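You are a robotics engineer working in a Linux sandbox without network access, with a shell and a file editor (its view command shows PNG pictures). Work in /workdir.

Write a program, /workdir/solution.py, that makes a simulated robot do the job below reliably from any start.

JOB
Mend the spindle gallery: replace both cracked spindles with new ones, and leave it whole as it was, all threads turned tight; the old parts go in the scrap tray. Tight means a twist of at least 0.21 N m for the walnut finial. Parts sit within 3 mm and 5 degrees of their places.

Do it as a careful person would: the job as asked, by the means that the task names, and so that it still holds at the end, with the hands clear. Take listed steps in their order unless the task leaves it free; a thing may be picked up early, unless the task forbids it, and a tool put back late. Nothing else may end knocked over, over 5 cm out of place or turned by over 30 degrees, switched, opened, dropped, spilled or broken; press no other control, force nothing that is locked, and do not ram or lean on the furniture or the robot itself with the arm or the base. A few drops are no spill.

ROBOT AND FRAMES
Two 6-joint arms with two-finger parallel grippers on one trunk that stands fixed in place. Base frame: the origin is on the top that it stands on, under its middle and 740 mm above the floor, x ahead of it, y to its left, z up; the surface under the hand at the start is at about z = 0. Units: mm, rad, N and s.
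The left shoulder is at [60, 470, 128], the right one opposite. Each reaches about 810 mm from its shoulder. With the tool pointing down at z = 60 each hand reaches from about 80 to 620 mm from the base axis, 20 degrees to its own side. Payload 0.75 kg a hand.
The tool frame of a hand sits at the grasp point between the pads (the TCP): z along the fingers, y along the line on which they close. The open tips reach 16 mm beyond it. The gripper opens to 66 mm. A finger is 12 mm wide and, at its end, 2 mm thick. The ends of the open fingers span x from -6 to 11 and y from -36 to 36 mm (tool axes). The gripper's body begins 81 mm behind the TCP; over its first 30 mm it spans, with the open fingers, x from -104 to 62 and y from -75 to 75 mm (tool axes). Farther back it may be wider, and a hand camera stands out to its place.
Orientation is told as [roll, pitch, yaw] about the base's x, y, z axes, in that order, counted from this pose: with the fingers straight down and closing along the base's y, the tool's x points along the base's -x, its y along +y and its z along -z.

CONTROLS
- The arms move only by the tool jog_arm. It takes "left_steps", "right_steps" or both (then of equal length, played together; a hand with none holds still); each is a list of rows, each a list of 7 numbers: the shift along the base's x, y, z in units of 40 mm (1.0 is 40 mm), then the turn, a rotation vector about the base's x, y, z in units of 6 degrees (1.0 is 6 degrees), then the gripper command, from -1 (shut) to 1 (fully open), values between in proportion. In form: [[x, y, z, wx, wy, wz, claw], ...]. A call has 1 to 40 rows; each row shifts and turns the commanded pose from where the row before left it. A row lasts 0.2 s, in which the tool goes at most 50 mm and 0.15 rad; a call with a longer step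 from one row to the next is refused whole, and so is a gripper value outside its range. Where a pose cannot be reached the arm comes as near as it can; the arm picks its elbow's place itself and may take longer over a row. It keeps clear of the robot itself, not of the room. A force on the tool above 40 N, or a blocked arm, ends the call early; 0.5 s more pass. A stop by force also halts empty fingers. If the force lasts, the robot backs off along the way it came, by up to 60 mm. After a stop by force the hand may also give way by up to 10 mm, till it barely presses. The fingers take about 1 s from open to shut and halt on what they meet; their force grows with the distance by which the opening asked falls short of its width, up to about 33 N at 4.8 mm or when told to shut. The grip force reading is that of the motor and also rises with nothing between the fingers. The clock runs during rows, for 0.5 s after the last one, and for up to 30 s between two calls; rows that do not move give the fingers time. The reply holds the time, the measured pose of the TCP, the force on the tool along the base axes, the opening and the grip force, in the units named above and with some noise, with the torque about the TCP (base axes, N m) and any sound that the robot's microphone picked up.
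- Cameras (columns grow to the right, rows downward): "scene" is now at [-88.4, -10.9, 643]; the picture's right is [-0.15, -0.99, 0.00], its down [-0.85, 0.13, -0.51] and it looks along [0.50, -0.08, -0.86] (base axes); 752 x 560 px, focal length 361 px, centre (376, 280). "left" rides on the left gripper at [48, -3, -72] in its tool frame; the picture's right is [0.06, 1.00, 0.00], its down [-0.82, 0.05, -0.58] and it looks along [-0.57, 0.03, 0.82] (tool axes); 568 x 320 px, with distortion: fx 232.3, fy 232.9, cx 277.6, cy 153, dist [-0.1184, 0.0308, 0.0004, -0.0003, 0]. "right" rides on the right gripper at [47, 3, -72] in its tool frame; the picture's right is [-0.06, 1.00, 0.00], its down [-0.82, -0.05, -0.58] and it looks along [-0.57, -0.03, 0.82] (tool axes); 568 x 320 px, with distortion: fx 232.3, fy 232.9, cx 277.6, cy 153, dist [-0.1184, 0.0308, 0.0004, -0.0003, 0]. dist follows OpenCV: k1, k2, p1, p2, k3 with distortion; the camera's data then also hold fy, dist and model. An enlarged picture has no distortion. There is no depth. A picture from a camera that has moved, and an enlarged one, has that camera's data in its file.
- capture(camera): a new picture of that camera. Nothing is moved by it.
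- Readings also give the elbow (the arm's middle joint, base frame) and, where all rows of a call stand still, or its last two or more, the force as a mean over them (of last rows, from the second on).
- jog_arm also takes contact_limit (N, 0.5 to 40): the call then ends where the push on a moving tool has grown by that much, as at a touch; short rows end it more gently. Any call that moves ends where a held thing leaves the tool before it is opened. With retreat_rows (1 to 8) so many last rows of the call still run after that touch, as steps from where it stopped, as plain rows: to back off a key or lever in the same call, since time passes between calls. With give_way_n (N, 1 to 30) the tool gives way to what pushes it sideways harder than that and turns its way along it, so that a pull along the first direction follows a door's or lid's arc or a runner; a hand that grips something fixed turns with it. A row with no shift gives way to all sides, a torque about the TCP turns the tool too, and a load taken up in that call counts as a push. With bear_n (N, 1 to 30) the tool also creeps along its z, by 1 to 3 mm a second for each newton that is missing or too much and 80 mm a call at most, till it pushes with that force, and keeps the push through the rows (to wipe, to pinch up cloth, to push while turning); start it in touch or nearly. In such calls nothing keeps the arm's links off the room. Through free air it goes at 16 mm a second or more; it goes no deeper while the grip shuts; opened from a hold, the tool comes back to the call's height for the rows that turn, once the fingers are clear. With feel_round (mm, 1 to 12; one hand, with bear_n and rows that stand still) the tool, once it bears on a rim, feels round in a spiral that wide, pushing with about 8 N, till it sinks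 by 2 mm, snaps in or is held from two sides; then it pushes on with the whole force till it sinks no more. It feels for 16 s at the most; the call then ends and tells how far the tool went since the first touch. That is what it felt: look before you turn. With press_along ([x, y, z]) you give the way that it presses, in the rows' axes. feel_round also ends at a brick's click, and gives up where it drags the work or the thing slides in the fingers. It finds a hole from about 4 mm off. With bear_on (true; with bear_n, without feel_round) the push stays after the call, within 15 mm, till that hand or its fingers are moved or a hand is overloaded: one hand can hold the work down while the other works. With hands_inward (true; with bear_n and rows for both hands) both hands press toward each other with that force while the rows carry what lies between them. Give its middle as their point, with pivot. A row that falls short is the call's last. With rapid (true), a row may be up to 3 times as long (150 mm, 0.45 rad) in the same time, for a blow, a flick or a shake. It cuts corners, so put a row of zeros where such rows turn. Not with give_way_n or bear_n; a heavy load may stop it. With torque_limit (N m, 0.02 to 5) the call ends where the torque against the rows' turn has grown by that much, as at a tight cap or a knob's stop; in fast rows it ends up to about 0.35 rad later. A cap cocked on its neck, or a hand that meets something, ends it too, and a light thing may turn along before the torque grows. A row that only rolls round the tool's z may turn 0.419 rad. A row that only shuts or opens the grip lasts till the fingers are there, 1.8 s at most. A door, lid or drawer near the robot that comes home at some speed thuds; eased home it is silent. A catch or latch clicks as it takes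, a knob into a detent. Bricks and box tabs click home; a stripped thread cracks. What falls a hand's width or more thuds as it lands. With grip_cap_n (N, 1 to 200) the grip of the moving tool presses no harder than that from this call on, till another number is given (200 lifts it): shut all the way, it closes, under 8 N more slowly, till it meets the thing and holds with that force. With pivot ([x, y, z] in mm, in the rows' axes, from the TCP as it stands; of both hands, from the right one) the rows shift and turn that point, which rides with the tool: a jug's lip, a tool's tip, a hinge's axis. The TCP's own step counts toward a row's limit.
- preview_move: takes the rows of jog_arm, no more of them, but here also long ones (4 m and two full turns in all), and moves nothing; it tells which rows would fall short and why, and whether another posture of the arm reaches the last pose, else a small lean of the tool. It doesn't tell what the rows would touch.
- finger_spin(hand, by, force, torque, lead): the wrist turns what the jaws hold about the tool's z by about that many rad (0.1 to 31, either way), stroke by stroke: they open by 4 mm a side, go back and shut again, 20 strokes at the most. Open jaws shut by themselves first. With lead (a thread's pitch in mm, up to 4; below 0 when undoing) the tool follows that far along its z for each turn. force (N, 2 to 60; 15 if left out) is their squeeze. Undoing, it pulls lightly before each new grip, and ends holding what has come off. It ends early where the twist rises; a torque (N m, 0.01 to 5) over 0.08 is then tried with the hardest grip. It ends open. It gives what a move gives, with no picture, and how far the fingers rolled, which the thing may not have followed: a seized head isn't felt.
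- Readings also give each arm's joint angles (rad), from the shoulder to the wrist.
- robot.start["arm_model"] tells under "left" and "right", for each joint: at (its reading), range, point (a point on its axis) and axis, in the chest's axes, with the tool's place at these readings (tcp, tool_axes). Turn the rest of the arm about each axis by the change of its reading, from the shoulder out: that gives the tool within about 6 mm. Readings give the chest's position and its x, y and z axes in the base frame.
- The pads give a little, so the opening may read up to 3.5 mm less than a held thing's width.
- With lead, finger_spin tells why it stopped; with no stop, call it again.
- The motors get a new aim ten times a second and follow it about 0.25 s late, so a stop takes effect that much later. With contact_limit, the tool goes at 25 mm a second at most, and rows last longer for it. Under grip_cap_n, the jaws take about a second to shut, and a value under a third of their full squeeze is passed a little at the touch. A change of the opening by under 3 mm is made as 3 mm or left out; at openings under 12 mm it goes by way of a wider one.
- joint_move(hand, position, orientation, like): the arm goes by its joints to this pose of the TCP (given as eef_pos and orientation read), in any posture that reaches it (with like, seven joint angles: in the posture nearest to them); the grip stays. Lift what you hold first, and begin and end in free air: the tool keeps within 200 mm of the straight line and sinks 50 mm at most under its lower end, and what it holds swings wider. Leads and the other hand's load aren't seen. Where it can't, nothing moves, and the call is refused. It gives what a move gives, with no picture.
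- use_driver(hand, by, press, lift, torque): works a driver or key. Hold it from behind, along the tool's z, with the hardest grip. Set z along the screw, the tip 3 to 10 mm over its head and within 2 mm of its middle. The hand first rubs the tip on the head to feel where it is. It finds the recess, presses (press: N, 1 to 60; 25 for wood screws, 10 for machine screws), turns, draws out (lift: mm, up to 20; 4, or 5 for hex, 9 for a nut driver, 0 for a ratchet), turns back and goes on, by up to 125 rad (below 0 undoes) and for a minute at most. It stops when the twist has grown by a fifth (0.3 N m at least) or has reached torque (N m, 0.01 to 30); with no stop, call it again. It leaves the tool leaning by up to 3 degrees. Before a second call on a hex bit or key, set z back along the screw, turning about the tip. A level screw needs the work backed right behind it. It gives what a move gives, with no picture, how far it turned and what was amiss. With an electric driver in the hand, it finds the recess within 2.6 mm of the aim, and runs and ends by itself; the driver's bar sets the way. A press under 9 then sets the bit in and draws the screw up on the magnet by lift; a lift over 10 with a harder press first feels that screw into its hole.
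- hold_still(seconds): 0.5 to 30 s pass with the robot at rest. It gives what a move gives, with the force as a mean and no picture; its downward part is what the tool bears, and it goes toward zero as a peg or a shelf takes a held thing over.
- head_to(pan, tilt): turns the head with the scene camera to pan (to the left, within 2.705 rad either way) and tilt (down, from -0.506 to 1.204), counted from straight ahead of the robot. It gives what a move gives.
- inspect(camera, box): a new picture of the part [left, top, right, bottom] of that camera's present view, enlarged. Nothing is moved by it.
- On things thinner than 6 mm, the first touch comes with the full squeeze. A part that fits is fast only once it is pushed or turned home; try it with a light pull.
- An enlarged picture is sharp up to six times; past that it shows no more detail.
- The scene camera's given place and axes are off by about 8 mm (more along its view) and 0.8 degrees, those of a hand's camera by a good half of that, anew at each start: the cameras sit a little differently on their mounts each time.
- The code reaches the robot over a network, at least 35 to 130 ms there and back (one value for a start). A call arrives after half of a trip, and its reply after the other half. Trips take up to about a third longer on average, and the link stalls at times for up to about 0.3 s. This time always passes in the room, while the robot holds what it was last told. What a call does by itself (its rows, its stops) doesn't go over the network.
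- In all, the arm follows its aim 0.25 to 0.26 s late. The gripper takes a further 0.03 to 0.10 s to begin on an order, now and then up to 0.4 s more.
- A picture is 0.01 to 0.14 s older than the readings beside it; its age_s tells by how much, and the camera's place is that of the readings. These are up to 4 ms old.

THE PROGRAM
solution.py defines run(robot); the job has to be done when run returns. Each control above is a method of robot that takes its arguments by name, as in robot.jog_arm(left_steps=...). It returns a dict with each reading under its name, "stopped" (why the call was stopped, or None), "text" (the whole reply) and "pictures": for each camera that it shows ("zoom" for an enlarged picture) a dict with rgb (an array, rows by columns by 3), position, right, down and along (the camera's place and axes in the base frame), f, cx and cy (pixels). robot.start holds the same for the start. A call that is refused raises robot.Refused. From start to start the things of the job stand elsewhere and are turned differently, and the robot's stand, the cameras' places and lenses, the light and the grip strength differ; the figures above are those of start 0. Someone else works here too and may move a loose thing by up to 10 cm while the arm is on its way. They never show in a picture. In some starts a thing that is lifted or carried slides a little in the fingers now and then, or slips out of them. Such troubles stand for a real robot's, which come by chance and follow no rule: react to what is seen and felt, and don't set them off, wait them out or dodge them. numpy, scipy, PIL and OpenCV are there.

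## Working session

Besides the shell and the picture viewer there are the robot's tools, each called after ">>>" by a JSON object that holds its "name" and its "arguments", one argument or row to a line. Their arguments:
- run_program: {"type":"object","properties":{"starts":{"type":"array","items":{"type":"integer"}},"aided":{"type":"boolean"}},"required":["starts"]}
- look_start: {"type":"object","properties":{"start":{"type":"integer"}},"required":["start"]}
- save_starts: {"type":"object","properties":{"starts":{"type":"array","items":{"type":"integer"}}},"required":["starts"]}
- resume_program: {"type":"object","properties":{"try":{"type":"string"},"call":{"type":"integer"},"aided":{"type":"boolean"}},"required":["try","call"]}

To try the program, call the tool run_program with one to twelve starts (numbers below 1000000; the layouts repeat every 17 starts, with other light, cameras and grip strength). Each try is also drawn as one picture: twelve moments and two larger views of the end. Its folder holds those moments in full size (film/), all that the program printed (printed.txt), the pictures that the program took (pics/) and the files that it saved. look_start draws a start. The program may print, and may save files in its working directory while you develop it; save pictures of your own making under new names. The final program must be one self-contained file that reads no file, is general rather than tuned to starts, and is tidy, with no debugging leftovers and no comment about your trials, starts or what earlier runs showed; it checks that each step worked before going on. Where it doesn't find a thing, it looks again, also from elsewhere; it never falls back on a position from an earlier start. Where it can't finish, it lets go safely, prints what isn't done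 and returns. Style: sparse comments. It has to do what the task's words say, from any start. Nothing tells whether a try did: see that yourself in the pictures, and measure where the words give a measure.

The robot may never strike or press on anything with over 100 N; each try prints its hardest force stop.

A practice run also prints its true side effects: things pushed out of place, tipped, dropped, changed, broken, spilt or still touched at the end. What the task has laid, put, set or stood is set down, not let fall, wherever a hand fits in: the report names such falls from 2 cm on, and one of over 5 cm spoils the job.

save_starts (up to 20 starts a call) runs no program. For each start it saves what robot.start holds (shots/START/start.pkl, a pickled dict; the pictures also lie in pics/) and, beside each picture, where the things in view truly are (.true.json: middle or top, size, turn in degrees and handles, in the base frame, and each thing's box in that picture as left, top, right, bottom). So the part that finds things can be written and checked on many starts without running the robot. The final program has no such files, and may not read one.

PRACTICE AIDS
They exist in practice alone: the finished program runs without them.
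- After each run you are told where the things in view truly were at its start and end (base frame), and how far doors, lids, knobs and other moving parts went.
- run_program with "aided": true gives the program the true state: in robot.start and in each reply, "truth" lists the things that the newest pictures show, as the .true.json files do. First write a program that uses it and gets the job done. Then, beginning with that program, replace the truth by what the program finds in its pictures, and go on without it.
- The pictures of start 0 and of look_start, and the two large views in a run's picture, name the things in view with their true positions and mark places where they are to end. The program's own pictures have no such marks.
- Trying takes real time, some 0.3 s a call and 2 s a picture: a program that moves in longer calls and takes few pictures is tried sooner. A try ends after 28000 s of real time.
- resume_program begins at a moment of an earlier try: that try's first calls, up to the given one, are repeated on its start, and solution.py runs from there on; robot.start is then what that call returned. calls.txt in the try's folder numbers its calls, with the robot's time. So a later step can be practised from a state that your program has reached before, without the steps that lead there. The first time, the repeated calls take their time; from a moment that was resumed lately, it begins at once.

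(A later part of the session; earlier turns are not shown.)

```bash
cd /workdir && ls && wc -l src/*.py && ls dev && cat dev/all.py dev/drop.py dev/mk.py
```

```text
dev
mont.py
pics
runs
shots
solution.py
src
src_v1
src_v2
src_v3
start0
    81 src/a2_parts.py
   243 src/a_geom.py
   380 src/b_vision.py
   280 src/c_arm.py
   146 src/d2_seek.py
   219 src/d_find.py
   203 src/e_hand.py
   636 src/f_job.py
  2188 total
__pycache__
all.py
an1.py
an10.py
an11.py
an12.py
an13.py
an14.py
an15.py
an16.py
an17.py
an18.py
an19.py
an2.py
an20.py
an3.py
an4.py
an5.py
an6.py
an7.py
an8.py
an9.py
drop.py
hooks.py
kin.py
lay.py
lib.py
mk.py
off.py
sim.py
sim2.py
stages.py
sub.py
survey.py
t1.py
x1.py
x10.py
x2.py
x3.py
x4.py
x5.py
x6.py
x7.py
x8.py
x9.py

def run(robot):
    robot=Spy(robot); b=Repair(robot)
    staged(b,Repair.work)

DROP={}
_own=Handler.own
def own(self,arm,part):
    first=not isinstance(part.parent,Hand) and part not in self.strays
    _own(self,arm,part); rng=DROP['rng']; kind='spare' if part in self.spares else part.name
    DROP['at']=None
    if first and DROP['left'] and rng.random()<DROP['p'].get(kind,0):
        DROP['at']=(arm,arm.hand.at[2]+rng.uniform(25,125 if part.name=='spindle' else 75),kind)
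Handler.own=own
_play2=Arm.play
def play2(self,path,*a,**k):
    at=DROP.get('at')
    if at and at[0] is self and self.load and self.claw==-1:
        i=[i for i,q in enumerate(path) if self.forward(q+self.error)[2,3]>at[1]]
        if i:
            _play2(self,path[:i[0]+1],*a,**k); DROP['at']=None; DROP['left']-=1; say('DROP',at[2],self.robot.n,self.hand.at)
            self.grip(self.width+DROP['rng'].uniform(5,9)); self.grip(0); say('not dropped?'); return None
    return _play2(self,path,*a,**k)
Arm.play=play2
def run(robot):
    robot=Spy(robot); DROP.update(rng=np.random.default_rng(int(np.abs(robot.start['left_eef_pos']).sum()*10)),left=3,p=dict(finial=.3,handrail=.3,spindle=.3,spare=.3))
    b=Repair(robot); staged(b,Repair.work)
import sys
sys.path.insert(0,'/workdir/dev')
from lib import source
src=source()
if len(sys.argv)==1: src=''.join(l for l in src.splitlines(True) if not l.rstrip().endswith('#D'))
open('/workdir/solution.py','w').write(src+''.join(open(f).read() for f in sys.argv[1:]))
```

```bash
cd /workdir && cat src/a_geom.py src/a2_parts.py src/c_arm.py
```

```text
"""Mend the spindle gallery: swap both cracked spindles, refit the handrail, tighten the finial."""
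import contextlib
import copy
import functools
import itertools

import cv2
import numpy as np
from scipy.spatial.distance import cdist
from scipy.spatial.transform import Rotation

DEG = np.pi / 180
UP = np.array([0.0, 0.0, 1.0])


class Trouble(Exception):
    """A step could not be done."""


class OutOfReach(Trouble):
    """A hand has no pose from which to do a step."""


# ---------------------------------------------------------------- poses

def turn(v):
    return cv2.Rodrigues(np.asarray(v, float))[0]


def rotvec(R):
    return Rotation.from_matrix(R).as_rotvec()


def pose(p=(0, 0, 0), R=None, yaw=0.0):
    T = np.eye(4)
    T[:3, :3] = turn(UP * yaw) if R is None else R
    T[:3, 3] = p
    return T


def inv(T):
    return pose(-T[:3, :3].T @ T[:3, 3], T[:3, :3].T)


def apply(T, p):
    return np.asarray(p, float) @ T[:3, :3].T + T[:3, 3]


def shifted(T, d):
    return pose(T[:3, 3] + d, T[:3, :3])


def about(p, v):
    """The motion that turns by the rotation vector v about the point p."""
    return pose(p, turn(v)) @ pose(-np.asarray(p, float))


def yaw_of(T):
    return np.arctan2(T[1, 0], T[0, 0])


def tilt_of(T):
    return np.arccos(np.clip(T[2, 2], -1, 1))


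def lean_of(T):
    """How far a tool's z is from pointing straight down."""
    return np.pi - tilt_of(T)


def wrap(a, period=2 * np.pi):
    return (a + period / 2) % period - period / 2


def unit(v):
    return v / (np.linalg.norm(v, axis=-1, keepdims=True) + 1e-12)


def heading(a):
    return np.array([np.cos(a), np.sin(a), 0.0])


def ramp(x, low, high):
    return np.clip((x - low) / (high - low), 0, 1)


def grid(*axes):
    return np.stack(np.meshgrid(*axes, indexing="ij"), -1).reshape(-1, len(axes))


def turns(first=0.0, step=15):
    """All yaws, the nearest to the first one first."""
    return [first + a * DEG for a in sorted(range(-180, 180, step), key=abs)]


def tool_yaw(T):
    return np.arctan2(-T[0, 1], T[1, 1])


def tool_pose(p, yaw, lean=0.0):
    """Fingers down; a positive lean swings the tips away from the camera's side."""
    return pose(p, turn(UP * yaw) @ turn([0, -lean, 0]) @ np.diag([-1.0, 1, -1]))


# ---------------------------------------------------------------- shapes

class Box:
    def __init__(self, centre, size, foot_edges=True):
        self.c, self.h, self.foot_edges = np.array(centre, float), np.array(size, float) / 2, foot_edges

    def edges(self, eye, step):
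        """Points, tangents and outward directions of the edges that face the eye."""
        out = []
        e = eye - self.c
        for k, i, j in ((0, 1, 2), (1, 0, 2), (2, 0, 1)):
            n = max(2, int(2 * self.h[k] / step))
            for si in (-1, 1):
                for sj in (-1, 1):
                    front = si * e[i] > self.h[i], sj * e[j] > self.h[j]
                    if not any(front) or (j == 2 and sj < 0 and not self.foot_edges):
                        continue
                    P, D, N = np.zeros((3, n, 3))
                    P[:, k] = ((np.arange(n) + 0.5) / n * 2 - 1) * (self.h[k] - 1)
                    P[:, i], P[:, j], D[:, k] = si * self.h[i], sj * self.h[j], 1
                    if not all(front):
                        N[:, i], N[:, j] = si, sj
                    out.append((P + self.c, D, N))
        return out

    def hides(self, P, eye):
        d = eye - P
        d = np.where(np.abs(d) < 1e-9, 1e-9, d)
        a, b = (self.c - self.h + 0.1 - P) / d, (self.c + self.h - 0.1 - P) / d
        return np.maximum(np.minimum(a, b).max(1), 0) < np.minimum(np.maximum(a, b).min(1), 1)

    def distance(self, P):
        d = np.abs(P - self.c) - self.h
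        return np.linalg.norm(np.maximum(d, 0), axis=-1) + np.minimum(d.max(-1), 0)


class Turned:
    """A solid of revolution about z; the profile is (radius, height), rising."""

    def __init__(self, profile, at=(0, 0, 0)):
        self.rz, self.c = np.array(profile, float), np.array(at, float)

    def edges(self, eye, step):
        e = eye - self.c
        rho, phi = np.hypot(e[0], e[1]), np.arctan2(e[1], e[0])
        rz = np.vstack([[0, self.rz[0, 1]], self.rz, [0, self.rz[-1, 1]]])
        seg = np.diff(rz, axis=0)
        nrm = unit(np.c_[seg[:, 1], -seg[:, 0]])
        out = []
        for k in range(1, len(seg)):
            r, z = rz[k]
            a, b = nrm[k - 1], nrm[k]
            th = np.linspace(0, 2 * np.pi, max(12, int(2 * np.pi * r / step * 1.5)), endpoint=False)
            fa, fb = (m[0] * (rho * np.cos(th - phi) - r) + m[1] * (e[2] - z) > 0 for m in (a, b))
            convex = a[0] * b[1] - a[1] * b[0] > 0
            rim = (fa != fb) & convex
            keep = rim | (fa & fb & convex & (a @ b < 0.5))
            c, s, m = np.cos(th[keep]), np.sin(th[keep]), unit(a + b)
            out.append((np.c_[r * c, r * s, z + 0 * c] + self.c, np.c_[-s, c, 0 * c],
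                        np.c_[m[0] * c, m[0] * s, m[1] + 0 * c] * rim[keep, None]))
            if k < len(seg) - 1 and b[0] * rho > 1e-6:
                cos = (b[0] * r - b[1] * (e[2] - z)) / (b[0] * rho)
                n = int(np.hypot(*seg[k]) / step * 1.5 + 0.5)
                if abs(cos) < 1 and n:
                    q = rz[k] + np.outer((np.arange(n) + 0.5) / n, seg[k])
                    for t in (phi + np.arccos(cos), phi - np.arccos(cos)):
                        M = np.array([heading(t), UP])
                        out.append((q @ M + self.c, np.tile(unit(seg[k]) @ M, (n, 1)), np.tile(b @ M, (n, 1))))
        return out

    def hides(self, P, eye):
        p, d = P - self.c, eye - P
        (z0, z1), big = self.rz[[0, -1], 1], self.rz[:, 0].max()
        a, b = (d[:, :2] ** 2).sum(1) + 1e-9, (p[:, :2] * d[:, :2]).sum(1)
        disc = b * b - a * ((p[:, :2] ** 2).sum(1) - big ** 2)
        root = np.sqrt(np.maximum(disc, 0))
        dz = np.where(np.abs(d[:, 2]) < 1e-9, 1e-9, d[:, 2])
        ta, tb = (z0 + 0.1 - p[:, 2]) / dz, (z1 - 0.1 - p[:, 2]) / dz
        lo = np.maximum.reduce([(-b - root) / a, np.minimum(ta, tb), 0 * a])
        hi = np.minimum.reduce([(-b + root) / a, np.maximum(ta, tb), 0 * a + 1])
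        hit = (disc > 0) & (lo < hi)
        t = lo[hit, None] + (hi - lo)[hit, None] * np.linspace(0, 1, 40)
        q = p[hit, None] + t[..., None] * d[hit, None]
        hit[hit] = (np.hypot(q[..., 0], q[..., 1]) < np.interp(q[..., 2], self.rz[:, 1], self.rz[:, 0]) - 0.2).any(1)
        return hit

    def distance(self, P):
        p = P - self.c
        z = np.clip(p[..., 2:] + [-25, -12, -5, 0, 5, 12, 25], self.rz[0, 1], self.rz[-1, 1])
        out = np.hypot(p[..., :1], p[..., 1:2]) - np.interp(z, self.rz[:, 1], self.rz[:, 0])
        return np.hypot(np.maximum(out, 0), p[..., 2:] - z).min(-1)


class Mark:
    """Edges without a body."""

    def hides(self, P, eye):
        return np.zeros(len(P), bool)

    def distance(self, P):
        return np.full(P.shape[:-1], np.inf)


class Bulk(Box):
    """A body to keep clear of, without edges."""

    hides = Mark.hides

    def edges(self, eye, step):
        return []


class Hole(Mark):
    """The mouth of a hole in a face that looks up (1) or down (-1)."""

    def __init__(self, radius, at, facing=1):
        self.r, self.c, self.facing = radius, np.array(at, float), facing

    def edges(self, eye, step):
        if (eye[2] - self.c[2]) * self.facing <= 0:
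            return []
        th = np.linspace(0, 2 * np.pi, max(12, int(9 * self.r / step)), endpoint=False)
        c, s = np.cos(th), np.sin(th)
        return [(np.c_[c, s, 0 * c] * self.r + self.c, np.c_[-s, c, 0 * c], np.zeros((len(c), 3)))]


class Wire(Mark):
    """A line of corners that is always in sight."""

    def __init__(self, corners):
        self.corners = np.array(corners, float)
        self.c = self.corners.mean(0)

    def edges(self, eye, step):
        out = []
        for a, b in zip(self.corners, self.corners[1:]):
            n = max(1, int(2 * np.linalg.norm(b - a) / step))
            out.append((a + np.outer((np.arange(n) + 0.5) / n, b - a), np.tile(unit(b - a), (n, 1)), np.zeros((n, 3))))
        return out


# ---------------------------------------------------------------- the parts (mm)

SLOTS = (-126.0, -84.0, -42.0, 42.0, 84.0, 126.0)
BASE_TOP, RAIL_SEAT, RAIL_TOP, STUD_TOP, HOLDER_TOP = 30.0, 126.0, 144.0, 154.0, 22.0
TENON, SPINDLE_LENGTH = 10.0, 116.0
HOLDER_SLOTS = [(x, y) for x in (-69.0, -23.0, 23.0, 69.0) for y in (-25.0, 25.0)]

BASE = [Box((0, 0, 19), (300, 44, 22), False), Box((-112, 0, 4), (28, 96, 8), False),
        Box((112, 0, 4), (28, 96, 8), False), Box((0, 0, 78), (21, 21, 96), False),
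        Turned([(4, RAIL_SEAT), (4, STUD_TOP - 2), (3, STUD_TOP)])] + [Hole(5.5, (x, 0, BASE_TOP)) for x in SLOTS]
RAIL = [Box((0, 0, 9), (300, 32, 18)), Hole(4.5, (0, 0, 18)), Hole(4.5, (0, 0, 0), -1)]
RAIL += [Hole(5.5, (x, 0, 0), -1) for x in SLOTS]
HALF_SPINDLE = [(3.6, 0), (5, 1.6), (5, 10), (9, 10.01), (9, 19), (6.5, 22.5), (8.2, 26), (6.6, 30.5), (9.5, 48)]
SPINDLE = [Turned(HALF_SPINDLE + [(r, SPINDLE_LENGTH - z) for r, z in HALF_SPINDLE[::-1]])]
FINIAL = [Turned([(12, 0), (12, 3.5), (16.5, 8.5), (16.5, 22.5), (12.3, 30), (5, 33.5)])]
HOLDER = [Box((0, 0, 11), (184, 96, 22), False)] + [Hole(5.5, (x, y, HOLDER_TOP)) for x, y in HOLDER_SLOTS]
TRAY = [Wire([(x, -85, 30), (x, 85, 30)]) for x in (-65, 65)] + [Wire([(-55, y, 30), (55, y, 30)]) for y in (-95, 95)]
TRAY += [Bulk((x, 0, 15), (5, 190, 30)) for x in (-62.5, 62.5)] + [Bulk((0, y, 15), (130, 5, 30)) for y in (-92.5, 92.5)]
LEAFLET_FACE = [(-210, -91, 0), (210, -91, 0), (210, 57, 265), (-210, 57, 265)]
LEAFLET = [Wire(LEAFLET_FACE + LEAFLET_FACE[:1])]
LEAFLET += [Bulk((0, 2.5 + 7.4 * k, 13.25 * (k + 1)), (420, 187 - 14.8 * k, 26.5 * (k + 1))) for k in range(10)]
STAND = [Turned([(58, 0), (58, 50), (36, 80), (36, 660)])]
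STAND += [Turned([(135, 0), (135, 15), (90, 16), (90, 170)], (60, y, 0)) for y in (-470, 470)]


def rectangle(length, width, z):
    return [(-length / 2, -width / 2, z), (length / 2, -width / 2, z), (length / 2, width / 2, z), (-length / 2, width / 2, z)]


def surface(part):
    """Points on a part, in its own frame."""
    shape = part.shapes[0]
    if isinstance(shape, Box):
        return shape.c + shape.h * grid(np.linspace(-1, 1, 21), (-1, 1), (-1, 1))
    return np.array([r * heading(a) + z * UP for r, z in shape.rz for a in np.arange(8) * np.pi / 4])


def middle(part):
    return UP * {"handrail": 9.0, "spindle": 58.0, "finial": 16.5}[part.name]


def rolled(part, angle):
    """A part's own frame, rolled about the x axis through its middle."""
    return about(middle(part), [angle, 0, 0])


def on_bench(part, T):
    """T shifted so that the part's middle lies over the origin and its lowest point at z = 0."""
    return shifted(T, -apply(T, middle(part)) * [1, 1, 0] - UP * apply(T, surface(part))[:, 2].min())


def radius(thing):
    """A sphere of this size about the thing's origin holds it."""
    return {"spindle": 120, "finial": 40, "leaflet": 360}.get(thing.name, 180)


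def finger_corners(width, side, length=25.0):
    """Outline of a fingertip as its own hand's camera sees it, in the tool frame."""
    y = width / 2 - 0.05
    return np.array([(8.05 + 0.2 * length, y + 1.55 + 0.457 * length, 16 - length), (8.05, y + 1.55, 16), (8.05, y, 16),
                     (-2.05, y, 16), (-2.05 - 0.358 * length, y + 0.1 * length, 16 - length)]) * [1, side, 1]


def frustum(near, far, count):
    """Points that fill the space between two rectangles, each given as x0, x1, y0, y1, z."""
    a, b, c = grid(*(np.linspace(0, 1, n) for n in count)).T
    x0, x1, y0, y1, z = (np.outer(1 - c, near) + np.outer(c, far)).T
    return np.c_[x0 + a * (x1 - x0), y0 + b * (y1 - y0), z]


@functools.lru_cache(None)
def hand_parts(width):
    """Point clouds in the tool frame: two fingertips, their roots, the body, the camera and the wrist."""
    y = width / 2
    tip, knuckle, root = (-6, 9, y, y + 2, 16), (-16, 16, y, y + 20, -22), (-34, 28, y, y + 42, -81)
    parts = [frustum(a, b, (4, 2, 6)) * [1, s, 1] for a, b in ((tip, knuckle), (knuckle, root)) for s in (1, -1)]
    return parts + [frustum((-104, 62, -75, 75, -81), (-104, 62, -75, 75, -130), (9, 8, 2)),
                    frustum((35, 70, -24, 24, -58), (35, 85, -24, 24, -110), (3, 3, 2)),
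                    frustum((-45, 45, -45, 45, -130), (-45, 45, -45, 45, -240), (3, 3, 4))]


# ---------------------------------------------------------------- arms

JOINTS = [0, 1, 3, 4, 5, 6]
OPEN_WIDTH, WRIST_REACH, INWARD_LIMIT = 66.0, 594.0, 1.342
STIFFNESS = np.array([100, 95, 250, 45, 45, 10.0])


class Hand(Node):
    """The true tool frame. Its parameters are the errors of the joint readings."""

    def __init__(self, arm):
        super().__init__(arm.side + " hand")
        self.arm, self.error = arm, np.zeros(6)

    def basis(self):
        return self.arm.forward(self.arm.q + self.error, True)[1]

    def nudge(self, d):
        self.error = self.error + d
        self.T = self.arm.forward(self.arm.q + self.error)


class Arm:
    """One arm. Its poses are true ones: the readings, plus joint errors that the cameras measure.

    Each joint trails its command by a sag, plus or minus a friction band according to the way it moves.
    """

    def __init__(self, robot, side, belief):
        self.robot, self.side, self.belief = robot, side, belief
        start = robot.start
        model, chest = start["arm_model"][side], np.array(start["chest position"], float)
        self.q0, self.limits = np.array(model["at"])[JOINTS], np.array(model["range"])[JOINTS]
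        self.limits[0, 1] = min(self.limits[0, 1], INWARD_LIMIT)
        self.points, self.axes = np.array(model["point"])[JOINTS] + chest, unit(np.array(model["axis"])[JOINTS])
        self.tool0 = pose(model["tcp"] + chest, Rotation.from_matrix(np.array(model["tool_axes"]).T).as_matrix())
        self.shoulder, self.spin = self.points[1], np.sign(self.axes[5] @ self.tool0[:3, 2])
        self.bias, self.friction = np.zeros(6), np.ones(6)
        self.doubt = np.tile(np.diag([0.005, 0.2]) ** 2, (6, 1, 1))
        self.claw, self.load = 1.0, 0.0
        self.hand, self.q = Hand(self), self.q0
        belief.loosen(self.hand, np.diag(np.array([1.0, 1.2, 1.5, 2.0, 2.0, 2.0]) * DEG) ** 2)
        self.take(start)
        self.command, self.adrift = self.aim(self.q), True
        self.lens = inv(self.read) @ camera_pose(start["pictures"][side])
        self.camera = Node(side + " camera", self.lens.copy(), parent=self.hand)
        belief.loosen(self.camera, spread(5, 0.45, 0.45))

    @property
    def error(self):
        return self.hand.error

    @property
    def twist(self):
        """The wrist's angle about the tool's z."""
        return self.spin * self.q[5]

    def forward(self, q, jacobian=False, links=6):
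        T, axes, points = np.eye(4), [], []
        for a, p, d in zip(self.axes[:links], self.points, q - self.q0):
            axes.append(T[:3, :3] @ a)
            points.append(apply(T, p))
            R = turn(a * d)
            T = T @ pose(p - R @ p, R)
        T = T @ self.tool0 if links == 6 else T
        if jacobian:
            return T, np.vstack([np.cross(axes, T[:3, 3] - points).T, np.transpose(axes)])
        return T

    def seed(self, T):
        """Joint angles near this pose, with the elbow up and the wrist unflipped."""
        d = T[:3, 3] - 200 * T[:3, 2] - self.shoulder
        azimuth = np.arctan2(d[1], d[0])
        x, y, z = T[:3, 2] @ turn(UP * azimuth)
        q = np.array([azimuth * self.axes[0, 2], 0.3, 1.2, 0, np.arctan2(-z, x), 0])
        F = self.forward(q, True)
        q[5] = F[1][3:, 5] @ rotvec(T[:3, :3] @ F[0][:3, :3].T)
        return q

    def inverse(self, T, q=None):
        q = self.seed(T) if q is None else q
        for _ in range(40):
            F, J = self.forward(q, True)
            e = np.r_[T[:3, 3] - F[:3, 3], 200 * rotvec(T[:3, :3] @ F[:3, :3].T)]
            if np.abs(e).max() < 0.005:
                break
            J[3:] *= 200
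            d = np.linalg.solve(J.T @ J + 4 * np.eye(6), J.T @ e)
            q = q + d * min(1, 0.4 / np.abs(d).max())
        return q

    def solve(self, T, spare=0.0):
        """The joint readings for this pose, or None unless it is within reach with so many mm to spare."""
        if np.linalg.norm(T[:3, 3] - 200 * T[:3, 2] - self.shoulder) > WRIST_REACH - spare / 2:
            return None
        q = self.inverse(T)
        if np.linalg.norm(self.forward(q)[:3, 3] - T[:3, 3]) > 1:
            return None
        q = q - self.error
        q[5] = wrap(q[5])
        return q if self.margin(q) > 0.015 + spare / 400 else None

    def margin(self, q):
        """How far the nearest joint is from a limit or from an awkward posture."""
        return min((q - self.limits[:, 0]).min(), (self.limits[:, 1] - q).min(), q[1] + 0.95, q[2] - 0.15, q[4] - 0.15)

    def azimuth(self, p):
        return np.arctan2(p[1] - self.shoulder[1], p[0] - self.shoulder[0])

    def parts(self, q=None, width=None):
        """Point clouds of the hand's parts, the forearm and the upper arm."""
        q = (self.q if q is None else q) + self.error
        T = self.forward(q)
        elbow = self.forward(q, links=2)
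        ends = [apply(T, [0, 0, -200]), apply(elbow, self.points[2]), self.shoulder + 0.0]
        ends[2] = 0.4 * ends[1] + 0.6 * ends[2]
        ball = 45 * np.vstack([np.eye(3), -np.eye(3)])
        links = [(np.linspace(a, b, 7)[:, None] + ball).reshape(-1, 3) for a, b in zip(ends, ends[1:])]
        return [apply(T, P) for P in hand_parts(round(self.width if width is None else width))] + links

    def take(self, reply):
        s = self.side
        R = Rotation.from_euler("xyz", reply[s + "_orientation"]).as_matrix() @ np.diag([-1.0, 1, -1])
        self.read = pose(reply[s + "_eef_pos"], R)
        q = self.inverse(self.read, np.array(reply[s + "_joint angles"])[JOINTS])
        moved = np.abs(q - self.q)
        self.belief.loosen(self.hand, np.diag(0.003 ** 2 * (moved + moved[1:3].sum()) + 0.0005 ** 2))
        self.q, self.width = q, reply[s + "_width"]
        self.force = np.array(reply.get(s + "_mean force", reply[s + "_force"]))
        self.torque = np.array(reply[s + "_torque"])
        self.hand.T = self.forward(self.q + self.error)

    def lag(self, q):
        """Each joint's sag under gravity and its friction band, in rad, and the Jacobian."""
        T, J = self.forward(q, True)
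        hand = np.cross(J[3:].T, 200 * T[:3, 2])[:, 2] / 100
        wrist = J[2] / 100 - hand
        camera = np.cross(J[3:].T, T[:3, 0])[:, 2]
        sag = [0, 5.4, 1.5, 0, 0, 0] * wrist + [0, 1.8, 0.3, 3, 1.8, 0] * hand + [0, 2.5, -2, -2, -2, 0] * camera
        band = np.array([1.7, 5.8 + 3.0 * abs(wrist[1] + 0.35 * hand[1]), 4.3, 1.8, 4.5, 1.2])
        return sag * 1e-3, band * 1e-3, J

    def aim(self, q, way=0.0, push=(0, 0, 0)):
        """The command under which the joints, moving that way, read q while the hand pushes with that force."""
        sag, band, J = self.lag(q)
        return self.forward(q + sag + way * band * self.friction + self.bias + J[:3].T @ (push + UP * self.load) / 1000 / STIFFNESS)

    def anchor(self):
        """Make the command exactly known again, in free air."""
        if self.adrift:
            self.command = self.aim(self.q)
            angles = Rotation.from_matrix(self.command[:3, :3] @ np.diag([-1.0, 1, -1])).as_euler("xyz")
            try:
                self.take(self.robot.joint_move(hand=self.side, position=self.command[:3, 3].tolist(),
                                                orientation=angles.tolist(), like=np.insert(self.q, 2, 0).tolist()))
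                self.adrift = False
            except self.robot.Refused:
                pass

    def rows_to(self, T):
        d, w = T[:3, 3] - self.command[:3, 3], rotvec(T[:3, :3] @ self.command[:3, :3].T)
        n = int(max(1, np.ceil(np.linalg.norm(d) / 48), np.ceil(np.linalg.norm(w) / 0.145)))
        self.command = T
        return [[*(d / n / 40), *(w / n / (6 * DEG)), self.claw]] * n

    def still(self, count):
        return [[0] * 6 + [self.claw]] * count

    def jog(self, rows, **options):
        """Gives the reason for a stop, or None."""
        for i in range(0, len(rows), 40):
            reply = self.robot.jog_arm(**{self.side + "_steps": rows[i:i + 40]}, **options)
            self.take(reply)
            stopped = reply["stopped"] or ("out of reach" if "out of reach" in reply["text"] else None)
            if stopped:
                self.command, self.adrift = self.aim(self.q), True
            if self.load and self.claw == -1 and self.width < 3:
                raise Trouble(f"the {self.side} hand has lost its load")
            if stopped:
                break
        return stopped

    def play(self, path, push=(0, 0, 0), learn=True, **options):
        """Run through these joint readings, leading each joint by its friction; then let the friction go slack."""
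        rows, last, way, before = [], self.q, np.zeros(6), self.q
        for q in path:
            going = (np.sign(q - last) == way) | (np.abs(q - last) > 0.0012)
            way, last = np.where(going, np.sign(q - last), way), np.where(going, q, last)
            rows += self.rows_to(self.aim(last, way, push))
        rows += self.still(3)
        rows += self.rows_to(self.aim(last, 0.0, push))
        stopped = self.jog(rows + self.still(1), **options)
        self.doubt += np.diag([0.0007, 0.01]) ** 2 + np.diag([0.003, 0.02]) ** 2 * np.abs(self.q - before).sum()
        if learn and not stopped:
            self.learn(last, way)
        return stopped

    def learn(self, q, way):
        """Correct each joint's offset and friction by how far it ended from q, moving that way."""
        band = self.lag(q)[1]
        for j in np.flatnonzero(way):
            h = np.array([1.0, way[j] * band[j]])
            gain = self.doubt[j] @ h / (h @ self.doubt[j] @ h + 0.002 ** 2)
            bias, friction = np.array([self.bias[j], self.friction[j]]) + gain * (q[j] - self.q[j])
            self.bias[j], self.friction[j] = np.clip(bias, -0.03, 0.03), np.clip(friction, 0.4, 2.0)
            self.doubt[j] -= np.outer(gain, h @ self.doubt[j])

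    def line(self, A, B, q, step, last_step):
        """Joint readings along a straight line, slowing down at its end."""
        d = B[:3, 3] - A[:3, 3]
        w = rotvec(B[:3, :3] @ A[:3, :3].T)
        length = max(np.linalg.norm(d), 300 * np.linalg.norm(w), 1e-6)
        left, size = [0.0], min(step, last_step)
        while left[-1] + 1.3 * size < length:
            left.append(left[-1] + size)
            size = min(step, size * 1.7)
        path = []
        for s in 1 - np.array(left[::-1]) / length:
            q = self.inverse(pose(A[:3, 3] + s * d, turn(s * w) @ A[:3, :3]), q + self.error) - self.error
            path.append(q)
        return path

    def move(self, *goals, step=12.0, **options):
        path, A = [self.q], self.hand.T
        for B in goals:
            path += self.line(A, B, path[-1], step, 2.0 if B is goals[-1] else step / 2)
            A = B
        return self.play(path[1:], **options)

    def swing(self, *goals, **options):
        """Through these joint readings on straight lines in joint space."""
        path = [self.q]
        for q in goals:
            a = path[-1]
            n = max(1, int(np.ceil((np.abs(q - a) / [0.07, 0.07, 0.1, 0.11, 0.11, 0.12]).max())))
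            s = np.arange(1, n + 1) / n if q is not goals[-1] else np.r_[np.arange(1, n) / n, 1 - 0.45 / n, 1 - 0.15 / n, 1]
            path += [a + k * (q - a) for k in s]
        return self.play(path[1:], **options)

    def home(self, T, tolerance=0.7, step=6.0):
        """Go to T, and correct by the readings till the hand is that near."""
        for _ in range(6):
            miss = self.hand.at - T[:3, 3]
            if np.hypot(*miss[:2]) < tolerance and abs(miss[2]) < 1.5 * tolerance + 0.3 and \
                    np.linalg.norm(rotvec(self.hand.T[:3, :3] @ T[:3, :3].T)) < 0.008 * tolerance + 0.002:
                break
            stopped = self.move(T, step=step)
            if stopped:
                raise Trouble(f"the {self.side} hand was stopped: {stopped}")

    def touch_down(self, depth):
        """Sink in short steps till something bears the hand. Tells whether that was within this depth."""
        start = self.hand.T
        while start[2, 3] - self.hand.at[2] < depth:
            z = self.hand.at[2]
            if self.move(shifted(start, UP * (z - start[2, 3] - 4)), step=1.5, learn=False) or z - self.hand.at[2] < 0.9:
                return True
        return False

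    def press(self, force):
        """Bear down with this force where the hand stands, through the joints' own softness."""
        goal, start = self.aim(self.q, 0.0, -UP * force), self.command
        d, w = goal[:3, 3] - start[:3, 3], rotvec(goal[:3, :3] @ start[:3, :3].T)
        rows = [self.rows_to(pose(start[:3, 3] + k * d, turn(k * w) @ start[:3, :3]))[0] for k in np.arange(1, 6) / 5]
        return self.jog(rows + self.still(1))

    def roll(self, angle, step=0.14, **options):
        """Turn about the tool's z."""
        n = int(np.ceil(abs(angle) / step))
        z = self.command[:3, 2]
        self.command = self.command @ pose(yaw=angle)
        return self.jog([[0, 0, 0, *(z * angle / n / (6 * DEG)), self.claw]] * n + self.still(2), **options)

    def grip(self, width, **options):
        """Ask for this opening; 0 shuts."""
        self.claw = float(np.clip(2 * width / OPEN_WIDTH - 1, -1, 1))
        self.jog(self.still(2), **options)
        return self.width
```

```bash
cd /workdir && cat src/b_vision.py
```

```text
# ---------------------------------------------------------------- pictures

class Node:
    """A frame that may ride on another one and may carry shapes."""

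    def __init__(self, name, T=None, shapes=(), parent=None):
        self.name, self.shapes, self.parent = name, list(shapes), parent
        self.T = np.eye(4) if T is None else T

    @property
    def world(self):
        return self.T if self.parent is None else self.parent.world @ self.T

    @property
    def at(self):
        return self.world[:3, 3].copy()

    def chain(self):
        return [self] + (self.parent.chain() if self.parent else [])

    def attach(self, parent, world=None):
        world = self.world if world is None else world
        self.parent, self.T = parent, world if parent is None else inv(parent.world) @ world

    def basis(self):
        """The small motion, in base axes, that each of the node's six parameters makes."""
        return np.eye(6) if self.parent is None else np.kron(np.eye(2), self.parent.world[:3, :3])

    def nudge(self, d):
        self.T = pose(self.T[:3, 3] + d[:3], turn(d[3:]) @ self.T[:3, :3])

    def distance(self, P):
        local = apply(inv(self.world), P)
        return np.min([shape.distance(local) for shape in self.shapes], axis=0)


def spread(shift, tilt=0.0, yaw=0.0, height=None):
    """Covariance of a node's pose: mm and degrees."""
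    s = np.array([shift, shift, shift if height is None else height, tilt * DEG, tilt * DEG, yaw * DEG])
    return np.diag(s ** 2)


def flat(shift, yaw=0.0):
    return spread(shift, 0, yaw, 0)


def hinged(cov, offset):
    """This covariance for a node whose origin lies that far from the point it turns about."""
    lever = np.eye(6)
    lever[:3, 3:] = np.cross(np.eye(3), offset).T
    return lever @ cov @ lever.T


def in_fingers(part, shift, tilt, twist=0.0):
    """Covariance of a held part that may shift, and turn about the grasp point."""
    return hinged(np.diag(np.array([shift, 0.5, shift, 0.5 * DEG, tilt * DEG, twist * DEG]) ** 2), part.T[:3, 3])


class Belief:
    """The joint covariance of all nodes whose pose is uncertain."""

    def __init__(self):
        self.nodes, self.cov = [], np.zeros((0, 0))

    def block(self, node):
        i = 6 * self.nodes.index(node)
        return slice(i, i + 6)

    def loosen(self, node, cov):
        if node not in self.nodes:
            self.nodes, self.cov = self.nodes + [node], np.pad(self.cov, (0, 6))
        self.cov[self.block(node), self.block(node)] += cov

    def fix(self, node):
        if node in self.nodes:
            self.cov = np.delete(np.delete(self.cov, self.block(node), 0), self.block(node), 1)
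            self.nodes = [n for n in self.nodes if n is not node]

    def reset(self, node, cov):
        self.fix(node)
        self.loosen(node, cov)

    def save(self):
        return self.nodes, self.cov.copy(), [dict(vars(n)) for n in self.nodes]

    def restore(self, saved):
        self.nodes, self.cov = saved[0], saved[1].copy()
        for node, state in zip(self.nodes, saved[2]):
            vars(node).update(state)
            node.nudge(np.zeros(6))


def camera_pose(pic):
    axes = np.array([pic["right"], pic["down"], pic["along"]]).T
    return pose(pic["position"], Rotation.from_matrix(axes).as_matrix())


class View:
    """A picture, with the node of the camera that took it."""

    def __init__(self, pic, camera):
        self.camera, self.rgb = camera, np.asarray(pic["rgb"])
        self.f = np.array([pic["f"], pic.get("fy", pic["f"])])
        self.c = np.array([pic["cx"], pic["cy"]]) - 0.5
        self.dist = np.array(pic.get("dist", np.zeros(5)), float)
        self.size = np.array(self.rgb.shape[1::-1])
        self.smooth = cv2.GaussianBlur(self.rgb.astype(np.float32), (0, 0), 0.7)
        r, g, b = cv2.split(self.smooth)
        self.grey = (r + g + b) / 3
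        self.planes = np.dstack([self.grey, 1.2 * (r - b), 1.5 * (r - g)])
        self.blind = np.zeros(self.grey.shape, bool)
        self._relief = {}

    def pixel(self, Q):
        """Pixels of points given in the camera's axes."""
        xy = Q[..., :2] / np.maximum(Q[..., 2:], 1.0)
        if self.dist.any():
            k1, k2, p1, p2, k3 = self.dist
            x, y = xy[..., 0], xy[..., 1]
            r2 = np.minimum(x * x + y * y, 4.0)
            k = 1 + r2 * (k1 + r2 * (k2 + r2 * k3))
            xy = np.stack([x * k + 2 * p1 * x * y + p2 * (r2 + 2 * x * x),
                           y * k + p1 * (r2 + 2 * y * y) + 2 * p2 * x * y], -1)
        return xy * self.f + self.c

    def project(self, P):
        return self.pixel(apply(inv(self.camera.world), P))

    def on_plane(self, uv, z):
        K = np.array([[self.f[0], 0, self.c[0]], [0, self.f[1], self.c[1]], [0, 0, 1]])
        xy = cv2.undistortPoints(np.array(uv, float).reshape(-1, 1, 2), K, self.dist)[:, 0]
        C = self.camera.world
        d = np.c_[xy, np.ones(len(xy))] @ C[:3, :3].T
        return C[:3, 3] + d * ((z - C[2, 3]) / d[:, 2:])

    def sees(self, uv, margin=2):
        ok = ((uv >= margin) & (uv <= self.size - 1 - margin)).all(-1)
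        u, v = np.moveaxis(np.clip(uv, 0, self.size - 1).round().astype(int), -1, 0)
        return ok & ~self.blind[v, u]

    def cover(self, polygon, margin=3):
        """Mark a polygon of pixels as hidden by the robot."""
        mask = np.zeros(self.blind.shape, np.uint8)
        cv2.fillPoly(mask, [np.clip(polygon, -2e4, 2e4).round().astype(np.int32)], 1)
        self.blind |= cv2.dilate(mask, np.ones((2 * margin + 1,) * 2, np.uint8)) > 0

    def cover_hull(self, P):
        Q = apply(inv(self.camera.world), P)
        if (Q[:, 2] > 30).sum() > 2:
            self.cover(cv2.convexHull(self.pixel(Q[Q[:, 2] > 30]).astype(np.float32))[:, 0])

    def without(self, things):
        """The same view, blind to the edges of these things."""
        outline, mask = Outline(self, things, spacing=2.0), np.zeros(self.blind.shape, np.uint8)
        for u, v in self.project(outline.placed(outline.P)).round().astype(int):
            cv2.circle(mask, (int(u), int(v)), 2, 1, -1)
        view = copy.copy(self)
        view.blind, view._relief = self.blind | (mask > 0), {}
        return view

    @staticmethod
    def read(img, uv):
        line = uv.reshape(-1, 2).astype(np.float32)
        maps = np.pad(line, ((0, -len(line) % 512 or 512), (0, 0))).reshape(-1, 512, 2)
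        out = cv2.remap(img, maps, None, cv2.INTER_LINEAR, borderMode=cv2.BORDER_REPLICATE)
        return out.reshape(-1, *img.shape[2:])[:len(line)].reshape(uv.shape[:-1] + img.shape[2:])

    def tint(self, name):
        """How well each pixel has a colour, 0 to 1, judged against the grey bench top."""
        uv = self.project(grid(np.arange(80, 480, 10.0), np.arange(-380, 380, 10.0), [0.0]))
        top = self.read(self.smooth, uv[self.sees(uv)]) + 4
        top = top[(np.ptp(top, axis=1) < 0.3 * top.max(1, initial=0)) & (top.min(1, initial=255) > 50)]
        r, g, b = cv2.split(np.log((self.smooth + 4) / (np.median(top, 0) if len(top) > 20 else 130)).astype(np.float32))
        red = ramp(r - 2 * g + b, 0.3, 0.5)
        wood = ramp(np.maximum(r - b, 1.8 * (g - b)), 0.18, 0.35) * (1 - red) * ramp(r, -1.6, -1.2)
        glare, plain = ramp(self.smooth[..., :2].min(2), 243, 251), (1 - wood) * (1 - red)
        return {"red": red, "wood": np.maximum(wood, 0.6 * glare), "pale": ramp(g, -0.3, 0.15) * plain,
                "grey": ramp(g, -0.9, -0.6) * plain}[name]

    def relief(self, blur):
        """Edge strength, 0 to 1, for eight edge directions, spread over blur pixels."""
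        if blur not in self._relief:
            scale = 1 / (cv2.GaussianBlur(self.grey, (0, 0), 2) + 25)[..., None]
            gx, gy = (cv2.Sobel(self.planes, cv2.CV_32F, *o, scale=0.125) * scale for o in ((1, 0), (0, 1)))
            xx, xy, yy = (gx * gx).sum(2), (gx * gy).sum(2), (gy * gy).sum(2)
            size, angle = np.sqrt(xx + yy), 0.5 * np.arctan2(2 * xy, xx - yy)
            size = size ** 2 / (size ** 2 + 0.08 ** 2) * ~self.blind
            disc = cv2.getStructuringElement(cv2.MORPH_ELLIPSE, (2 * int(blur / 2) + 1,) * 2)
            self._relief[blur] = np.array([
                cv2.GaussianBlur(cv2.dilate((size * np.cos(angle - k * np.pi / 8) ** 12).astype(np.float32), disc),
                                 (0, 0), 0.6 * blur) for k in range(8)])
        return self._relief[blur]


def hidden(P, eye, things):
    out = np.zeros(len(P), bool)
    for thing in things:
        back = inv(thing.world)
        local, e = apply(back, P), apply(back, eye)
        for shape in thing.shapes:
            out |= shape.hides(local, e)
    return out


class Outline:
    """The visible edge points of some things in one view."""

    def __init__(self, view, things, blockers=(), spacing=5.0):
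        self.view, self.things = view, things
        eye = view.camera.at
        parts = [(np.zeros((0, 3)),) * 3 + (np.zeros(0, int),)]
        for k, thing in enumerate(things):
            e = apply(inv(thing.world), eye)
            for shape in thing.shapes:
                step = np.clip(spacing * np.linalg.norm(e - shape.c) / view.f[0], 1.0, 12)
                parts += [(P, D, N, np.full(len(P), k)) for P, D, N in shape.edges(e, step)]
        self.P, self.D, self.N, self.owner = (np.concatenate(a) for a in zip(*parts))
        W = self.placed(self.P)
        self.keep(view.sees(view.project(W)) & (apply(inv(view.camera.world), W)[:, 2] > 20))
        self.keep(~hidden(self.placed(self.P), eye, list(things) + [b for b in blockers if b not in things]))
        uv = view.project(self.placed(self.P))
        along = view.project(self.placed(self.P + 0.1 * self.D)) - uv
        self.normal = unit(along)[:, ::-1] * [1, -1]
        out = ((view.project(self.placed(self.P + 0.1 * self.N)) - uv) * self.normal).sum(1)
        self.normal[out < 0] *= -1

    def keep(self, mask):
        self.P, self.D, self.N, self.owner = self.P[mask], self.D[mask], self.N[mask], self.owner[mask]

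    def placed(self, P):
        W = np.zeros_like(P)
        for k, thing in enumerate(self.things):
            W[self.owner == k] = apply(thing.world, P[self.owner == k])
        return W

    def jacobian(self, free):
        """Change of each point's pixel place with the six small motions of each free node."""
        W = self.placed(self.P)
        uv = self.view.project(W)
        G = np.stack([(self.view.project(W + 0.01 * e) - uv) / 0.01 for e in np.eye(3)], -1)
        J = np.zeros((len(W), 2, 6 * len(free)))
        for i, node in enumerate(free):
            sign = np.array([node in t.chain() for t in self.things], float)[self.owner]
            sign = sign - (node in self.view.camera.chain())
            if sign.any():
                motion = np.concatenate([G, np.cross((W - node.at)[:, None], G)], 2)
                J[..., 6 * i:6 * i + 6] = motion @ node.basis() * sign[:, None, None]
        return uv, J

    def search(self, uv, reach):
        """Offset along the normal to the likeliest edge, and how clear that edge is."""
        if not len(uv):
            return np.zeros(0), np.zeros(0)
        s = np.arange(-np.ceil(2 * reach + 3), np.ceil(2 * reach + 3) + 0.1, 0.5)
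        line = uv[:, None] + s[:, None] * self.normal[:, None]
        side = self.normal[:, None, ::-1] * [1, -1]
        prof = sum(View.read(self.view.planes, line + k * side) for k in (-1.5, 0, 1.5)) / 3
        level = cv2.blur(np.ascontiguousarray(prof[..., 0]), (13, 1))[:, 1:-1] + 25
        raw = np.linalg.norm(prof[:, 2:] - prof[:, :-2], axis=2)
        g = raw / level * self.view.sees(line[:, 1:-1], 1)
        peak = (raw[:, 1:-1] > raw[:, :-2]) & (raw[:, 1:-1] >= raw[:, 2:])
        clear = g[:, 1:-1] ** 2 / (g[:, 1:-1] ** 2 + 0.06 ** 2) * peak
        k = (clear * np.exp(-0.5 * (s[2:-2] / (reach + 0.5)) ** 2)).argmax(1)
        n = np.arange(len(uv))
        a, b, c = raw[n, k], raw[n, k + 1], raw[n, k + 2]
        return s[k + 2] + 0.25 * np.clip((a - c) / np.minimum(a - 2 * b + c, -1e-6), -1, 1), clear[n, k]


class Fit:
    """Updates the belief so that the things' edges lie on the pictures' edges."""

    def __init__(self, belief, views, things, blockers=(), coarse=True):
        self.views, self.things, self.blockers, self.free = views, things, blockers, belief.nodes
        scale = np.sqrt(np.diag(belief.cov)) + 1e-9
        w, v = np.linalg.eigh(belief.cov / np.outer(scale, scale))
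        self.root = scale[:, None] * (v * np.sqrt(np.maximum(w, 0)))[:, w > 1e-9]
        self.z = np.zeros(self.root.shape[1])
        if coarse:
            self.seek()
        belief.cov = self.root @ np.linalg.inv(self.refine()) @ self.root.T
        self.surprise = float(np.linalg.norm(self.z))

    def outlines(self, spacing):
        return [Outline(v, self.things, self.blockers, spacing) for v in self.views]

    def step(self, dz):
        self.z = self.z + dz
        for node, d in zip(self.free, (self.root @ dz).reshape(-1, 6)):
            node.nudge(d)

    def seek(self):
        """Random search over those few directions of the belief that move the edges most."""
        rng = np.random.default_rng(0)
        axes = None
        for _ in range(7):
            lines = [(o,) + o.jacobian(self.free) for o in self.outlines(9.0) if len(o.P)]
            if not lines:
                return
            if axes is None:
                A = np.concatenate([J.reshape(-1, J.shape[2]) for _, _, J in lines]) @ self.root
                w, v = np.linalg.eigh(A.T @ A / len(A))
                axes = v[:, w >= min(0.1, w[-1])]
                cov = 1.2 * np.eye(axes.shape[1])
            Z = rng.multivariate_normal(np.zeros(len(cov)), cov, 700, method="eigh")
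            score, count, widest = 0.0, 0, 0.0
            for o, uv, J in lines:
                moves = np.einsum("pij,sj->spi", J @ (self.root @ axes), Z, optimize=True)
                width = np.sqrt(np.quantile(((moves * o.normal).sum(2) ** 2).mean(0), 0.65))
                widest = max(widest, width)
                maps = o.view.relief(2 ** int(np.clip(np.log2(0.4 * width + 1e-6) + 0.5, 0, 4)))
                k = np.round(np.arctan2(o.normal[:, 1], o.normal[:, 0]) * 8 / np.pi).astype(int) % 8
                q = uv + moves
                u, v = np.moveaxis(np.clip(q, 0, o.view.size - 1).round().astype(int), -1, 0)
                score, count = score + np.where(o.view.sees(q), maps[k, v, u], 0.15).sum(1), count + len(uv)
            if widest < 1.5:
                return
            best = Z[np.argsort(0.002 * ((Z + self.z @ axes) ** 2).sum(1) - score / count)[:35]]
            self.step(axes @ best[:12].mean(0))
            cov = 0.85 * np.atleast_2d(np.cov(best.T)) + 0.1 * cov

    def refine(self):
        for reach in (4.0, 2.5, 1.5, 1.0):
            lines = self.outlines(5.0)
            for _ in range(2):
                rows = []
                for o in lines:
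                    uv, J = o.jacobian(self.free)
                    rows.append(((J * o.normal[..., None]).sum(1) @ self.root, *o.search(uv, reach), o.owner))
                A, r, clear, self.owner = (np.concatenate(a) for a in zip(*rows))
                dz = 0 * self.z
                for _ in range(4):
                    w = clear / (1 + ((r - A @ dz) / (0.6 * reach)) ** 2) ** 2 / 1.5 ** 2
                    H = (A.T * w) @ A + np.eye(len(dz))
                    dz = np.linalg.solve(H, (A.T * w) @ r - self.z)
                self.step(dz)
        per_mm = np.concatenate([o.view.f[0] / np.linalg.norm(o.placed(o.P) - o.view.camera.at, axis=1) for o in lines])
        self.hits = (np.abs(r - A @ dz) < np.maximum(1.2, 0.55 * per_mm)) & (clear > 0.2)
        return H

    def support(self, *things):
        """Number of the things' edge points that were found, and their share of those expected."""
        mine = np.isin(self.owner, [self.things.index(t) for t in things or self.things])
        return int(self.hits[mine].sum()), float(self.hits[mine].sum() / max(1, mine.sum()))

    def agrees(self, *things, least=0.5):
        """Whether the pictures show as much of these things as they should."""
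        hits = self.hits[np.isin(self.owner, [self.things.index(t) for t in things])]
        return hits.sum() + 5 >= least * len(hits)


def sweep(view, patch, tint, centres, yaws, count=6):
    """The likeliest poses for a tinted four-cornered patch with bare bench round its foot."""
    patch, grey, maps = np.array(patch, float), view.tint("grey"), view.relief(4)
    ring = (patch + 30 * np.sign(patch)) * [1, 1, 0]
    ring = np.linspace(ring, np.roll(ring, 1, 0), 4, endpoint=False).reshape(-1, 3)
    a, b = grid(np.linspace(0.1, 0.9, 5), np.linspace(0.2, 0.8, 3)).T
    inner = patch[0] + np.outer(a, patch[1] - patch[0]) + np.outer(b, patch[3] - patch[0])
    uv = view.project(centres + UP * patch[:, 2].mean())
    centres = centres[view.sees(uv) & (view.read(cv2.blur(tint, (7, 7)), uv) > 0.25)]
    found = []
    for yaw in yaws:
        T = pose(yaw=yaw)
        inside = view.read(tint, view.project(centres[:, None] + apply(T, inner))).mean(1)
        c, inside = centres[inside > 0.45], inside[inside > 0.45]
        corners = view.project(c[:, None] + apply(T, patch))
        side = np.roll(corners, -1, 1) - corners
        q = corners[:, :, None] + side[:, :, None] * np.linspace(0.08, 0.92, 7)[:, None]
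        k = np.round(np.arctan2(side[..., 0], -side[..., 1]) * 8 / np.pi).astype(int)[..., None] % 8
        u, v = np.moveaxis(np.clip(q, 0, view.size - 1).round().astype(int), -1, 0)
        edges = np.where(view.sees(q), maps[k, v, u], 0.25).mean(2)
        bare = view.read(grey, view.project(c[:, None] + apply(T, ring))).mean(1)
        score = np.sqrt(inside) * (edges + 0.1).prod(1) ** 0.25 * (1 + ramp(bare, 0.2, 0.6))
        found += [(score[i], c[i], yaw) for i in np.argsort(-score)[:12]]
    best, top = [], max([f[0] for f in found], default=0)
    for score, c, yaw in sorted(found, key=lambda f: -f[0]):
        if score > 0.7 * top and all(np.linalg.norm(c - T[:3, 3]) > 20 or abs(wrap(yaw - yaw_of(T))) > 0.3 for T in best):
            best.append(pose(c, yaw=yaw))
    return best[:count]
```

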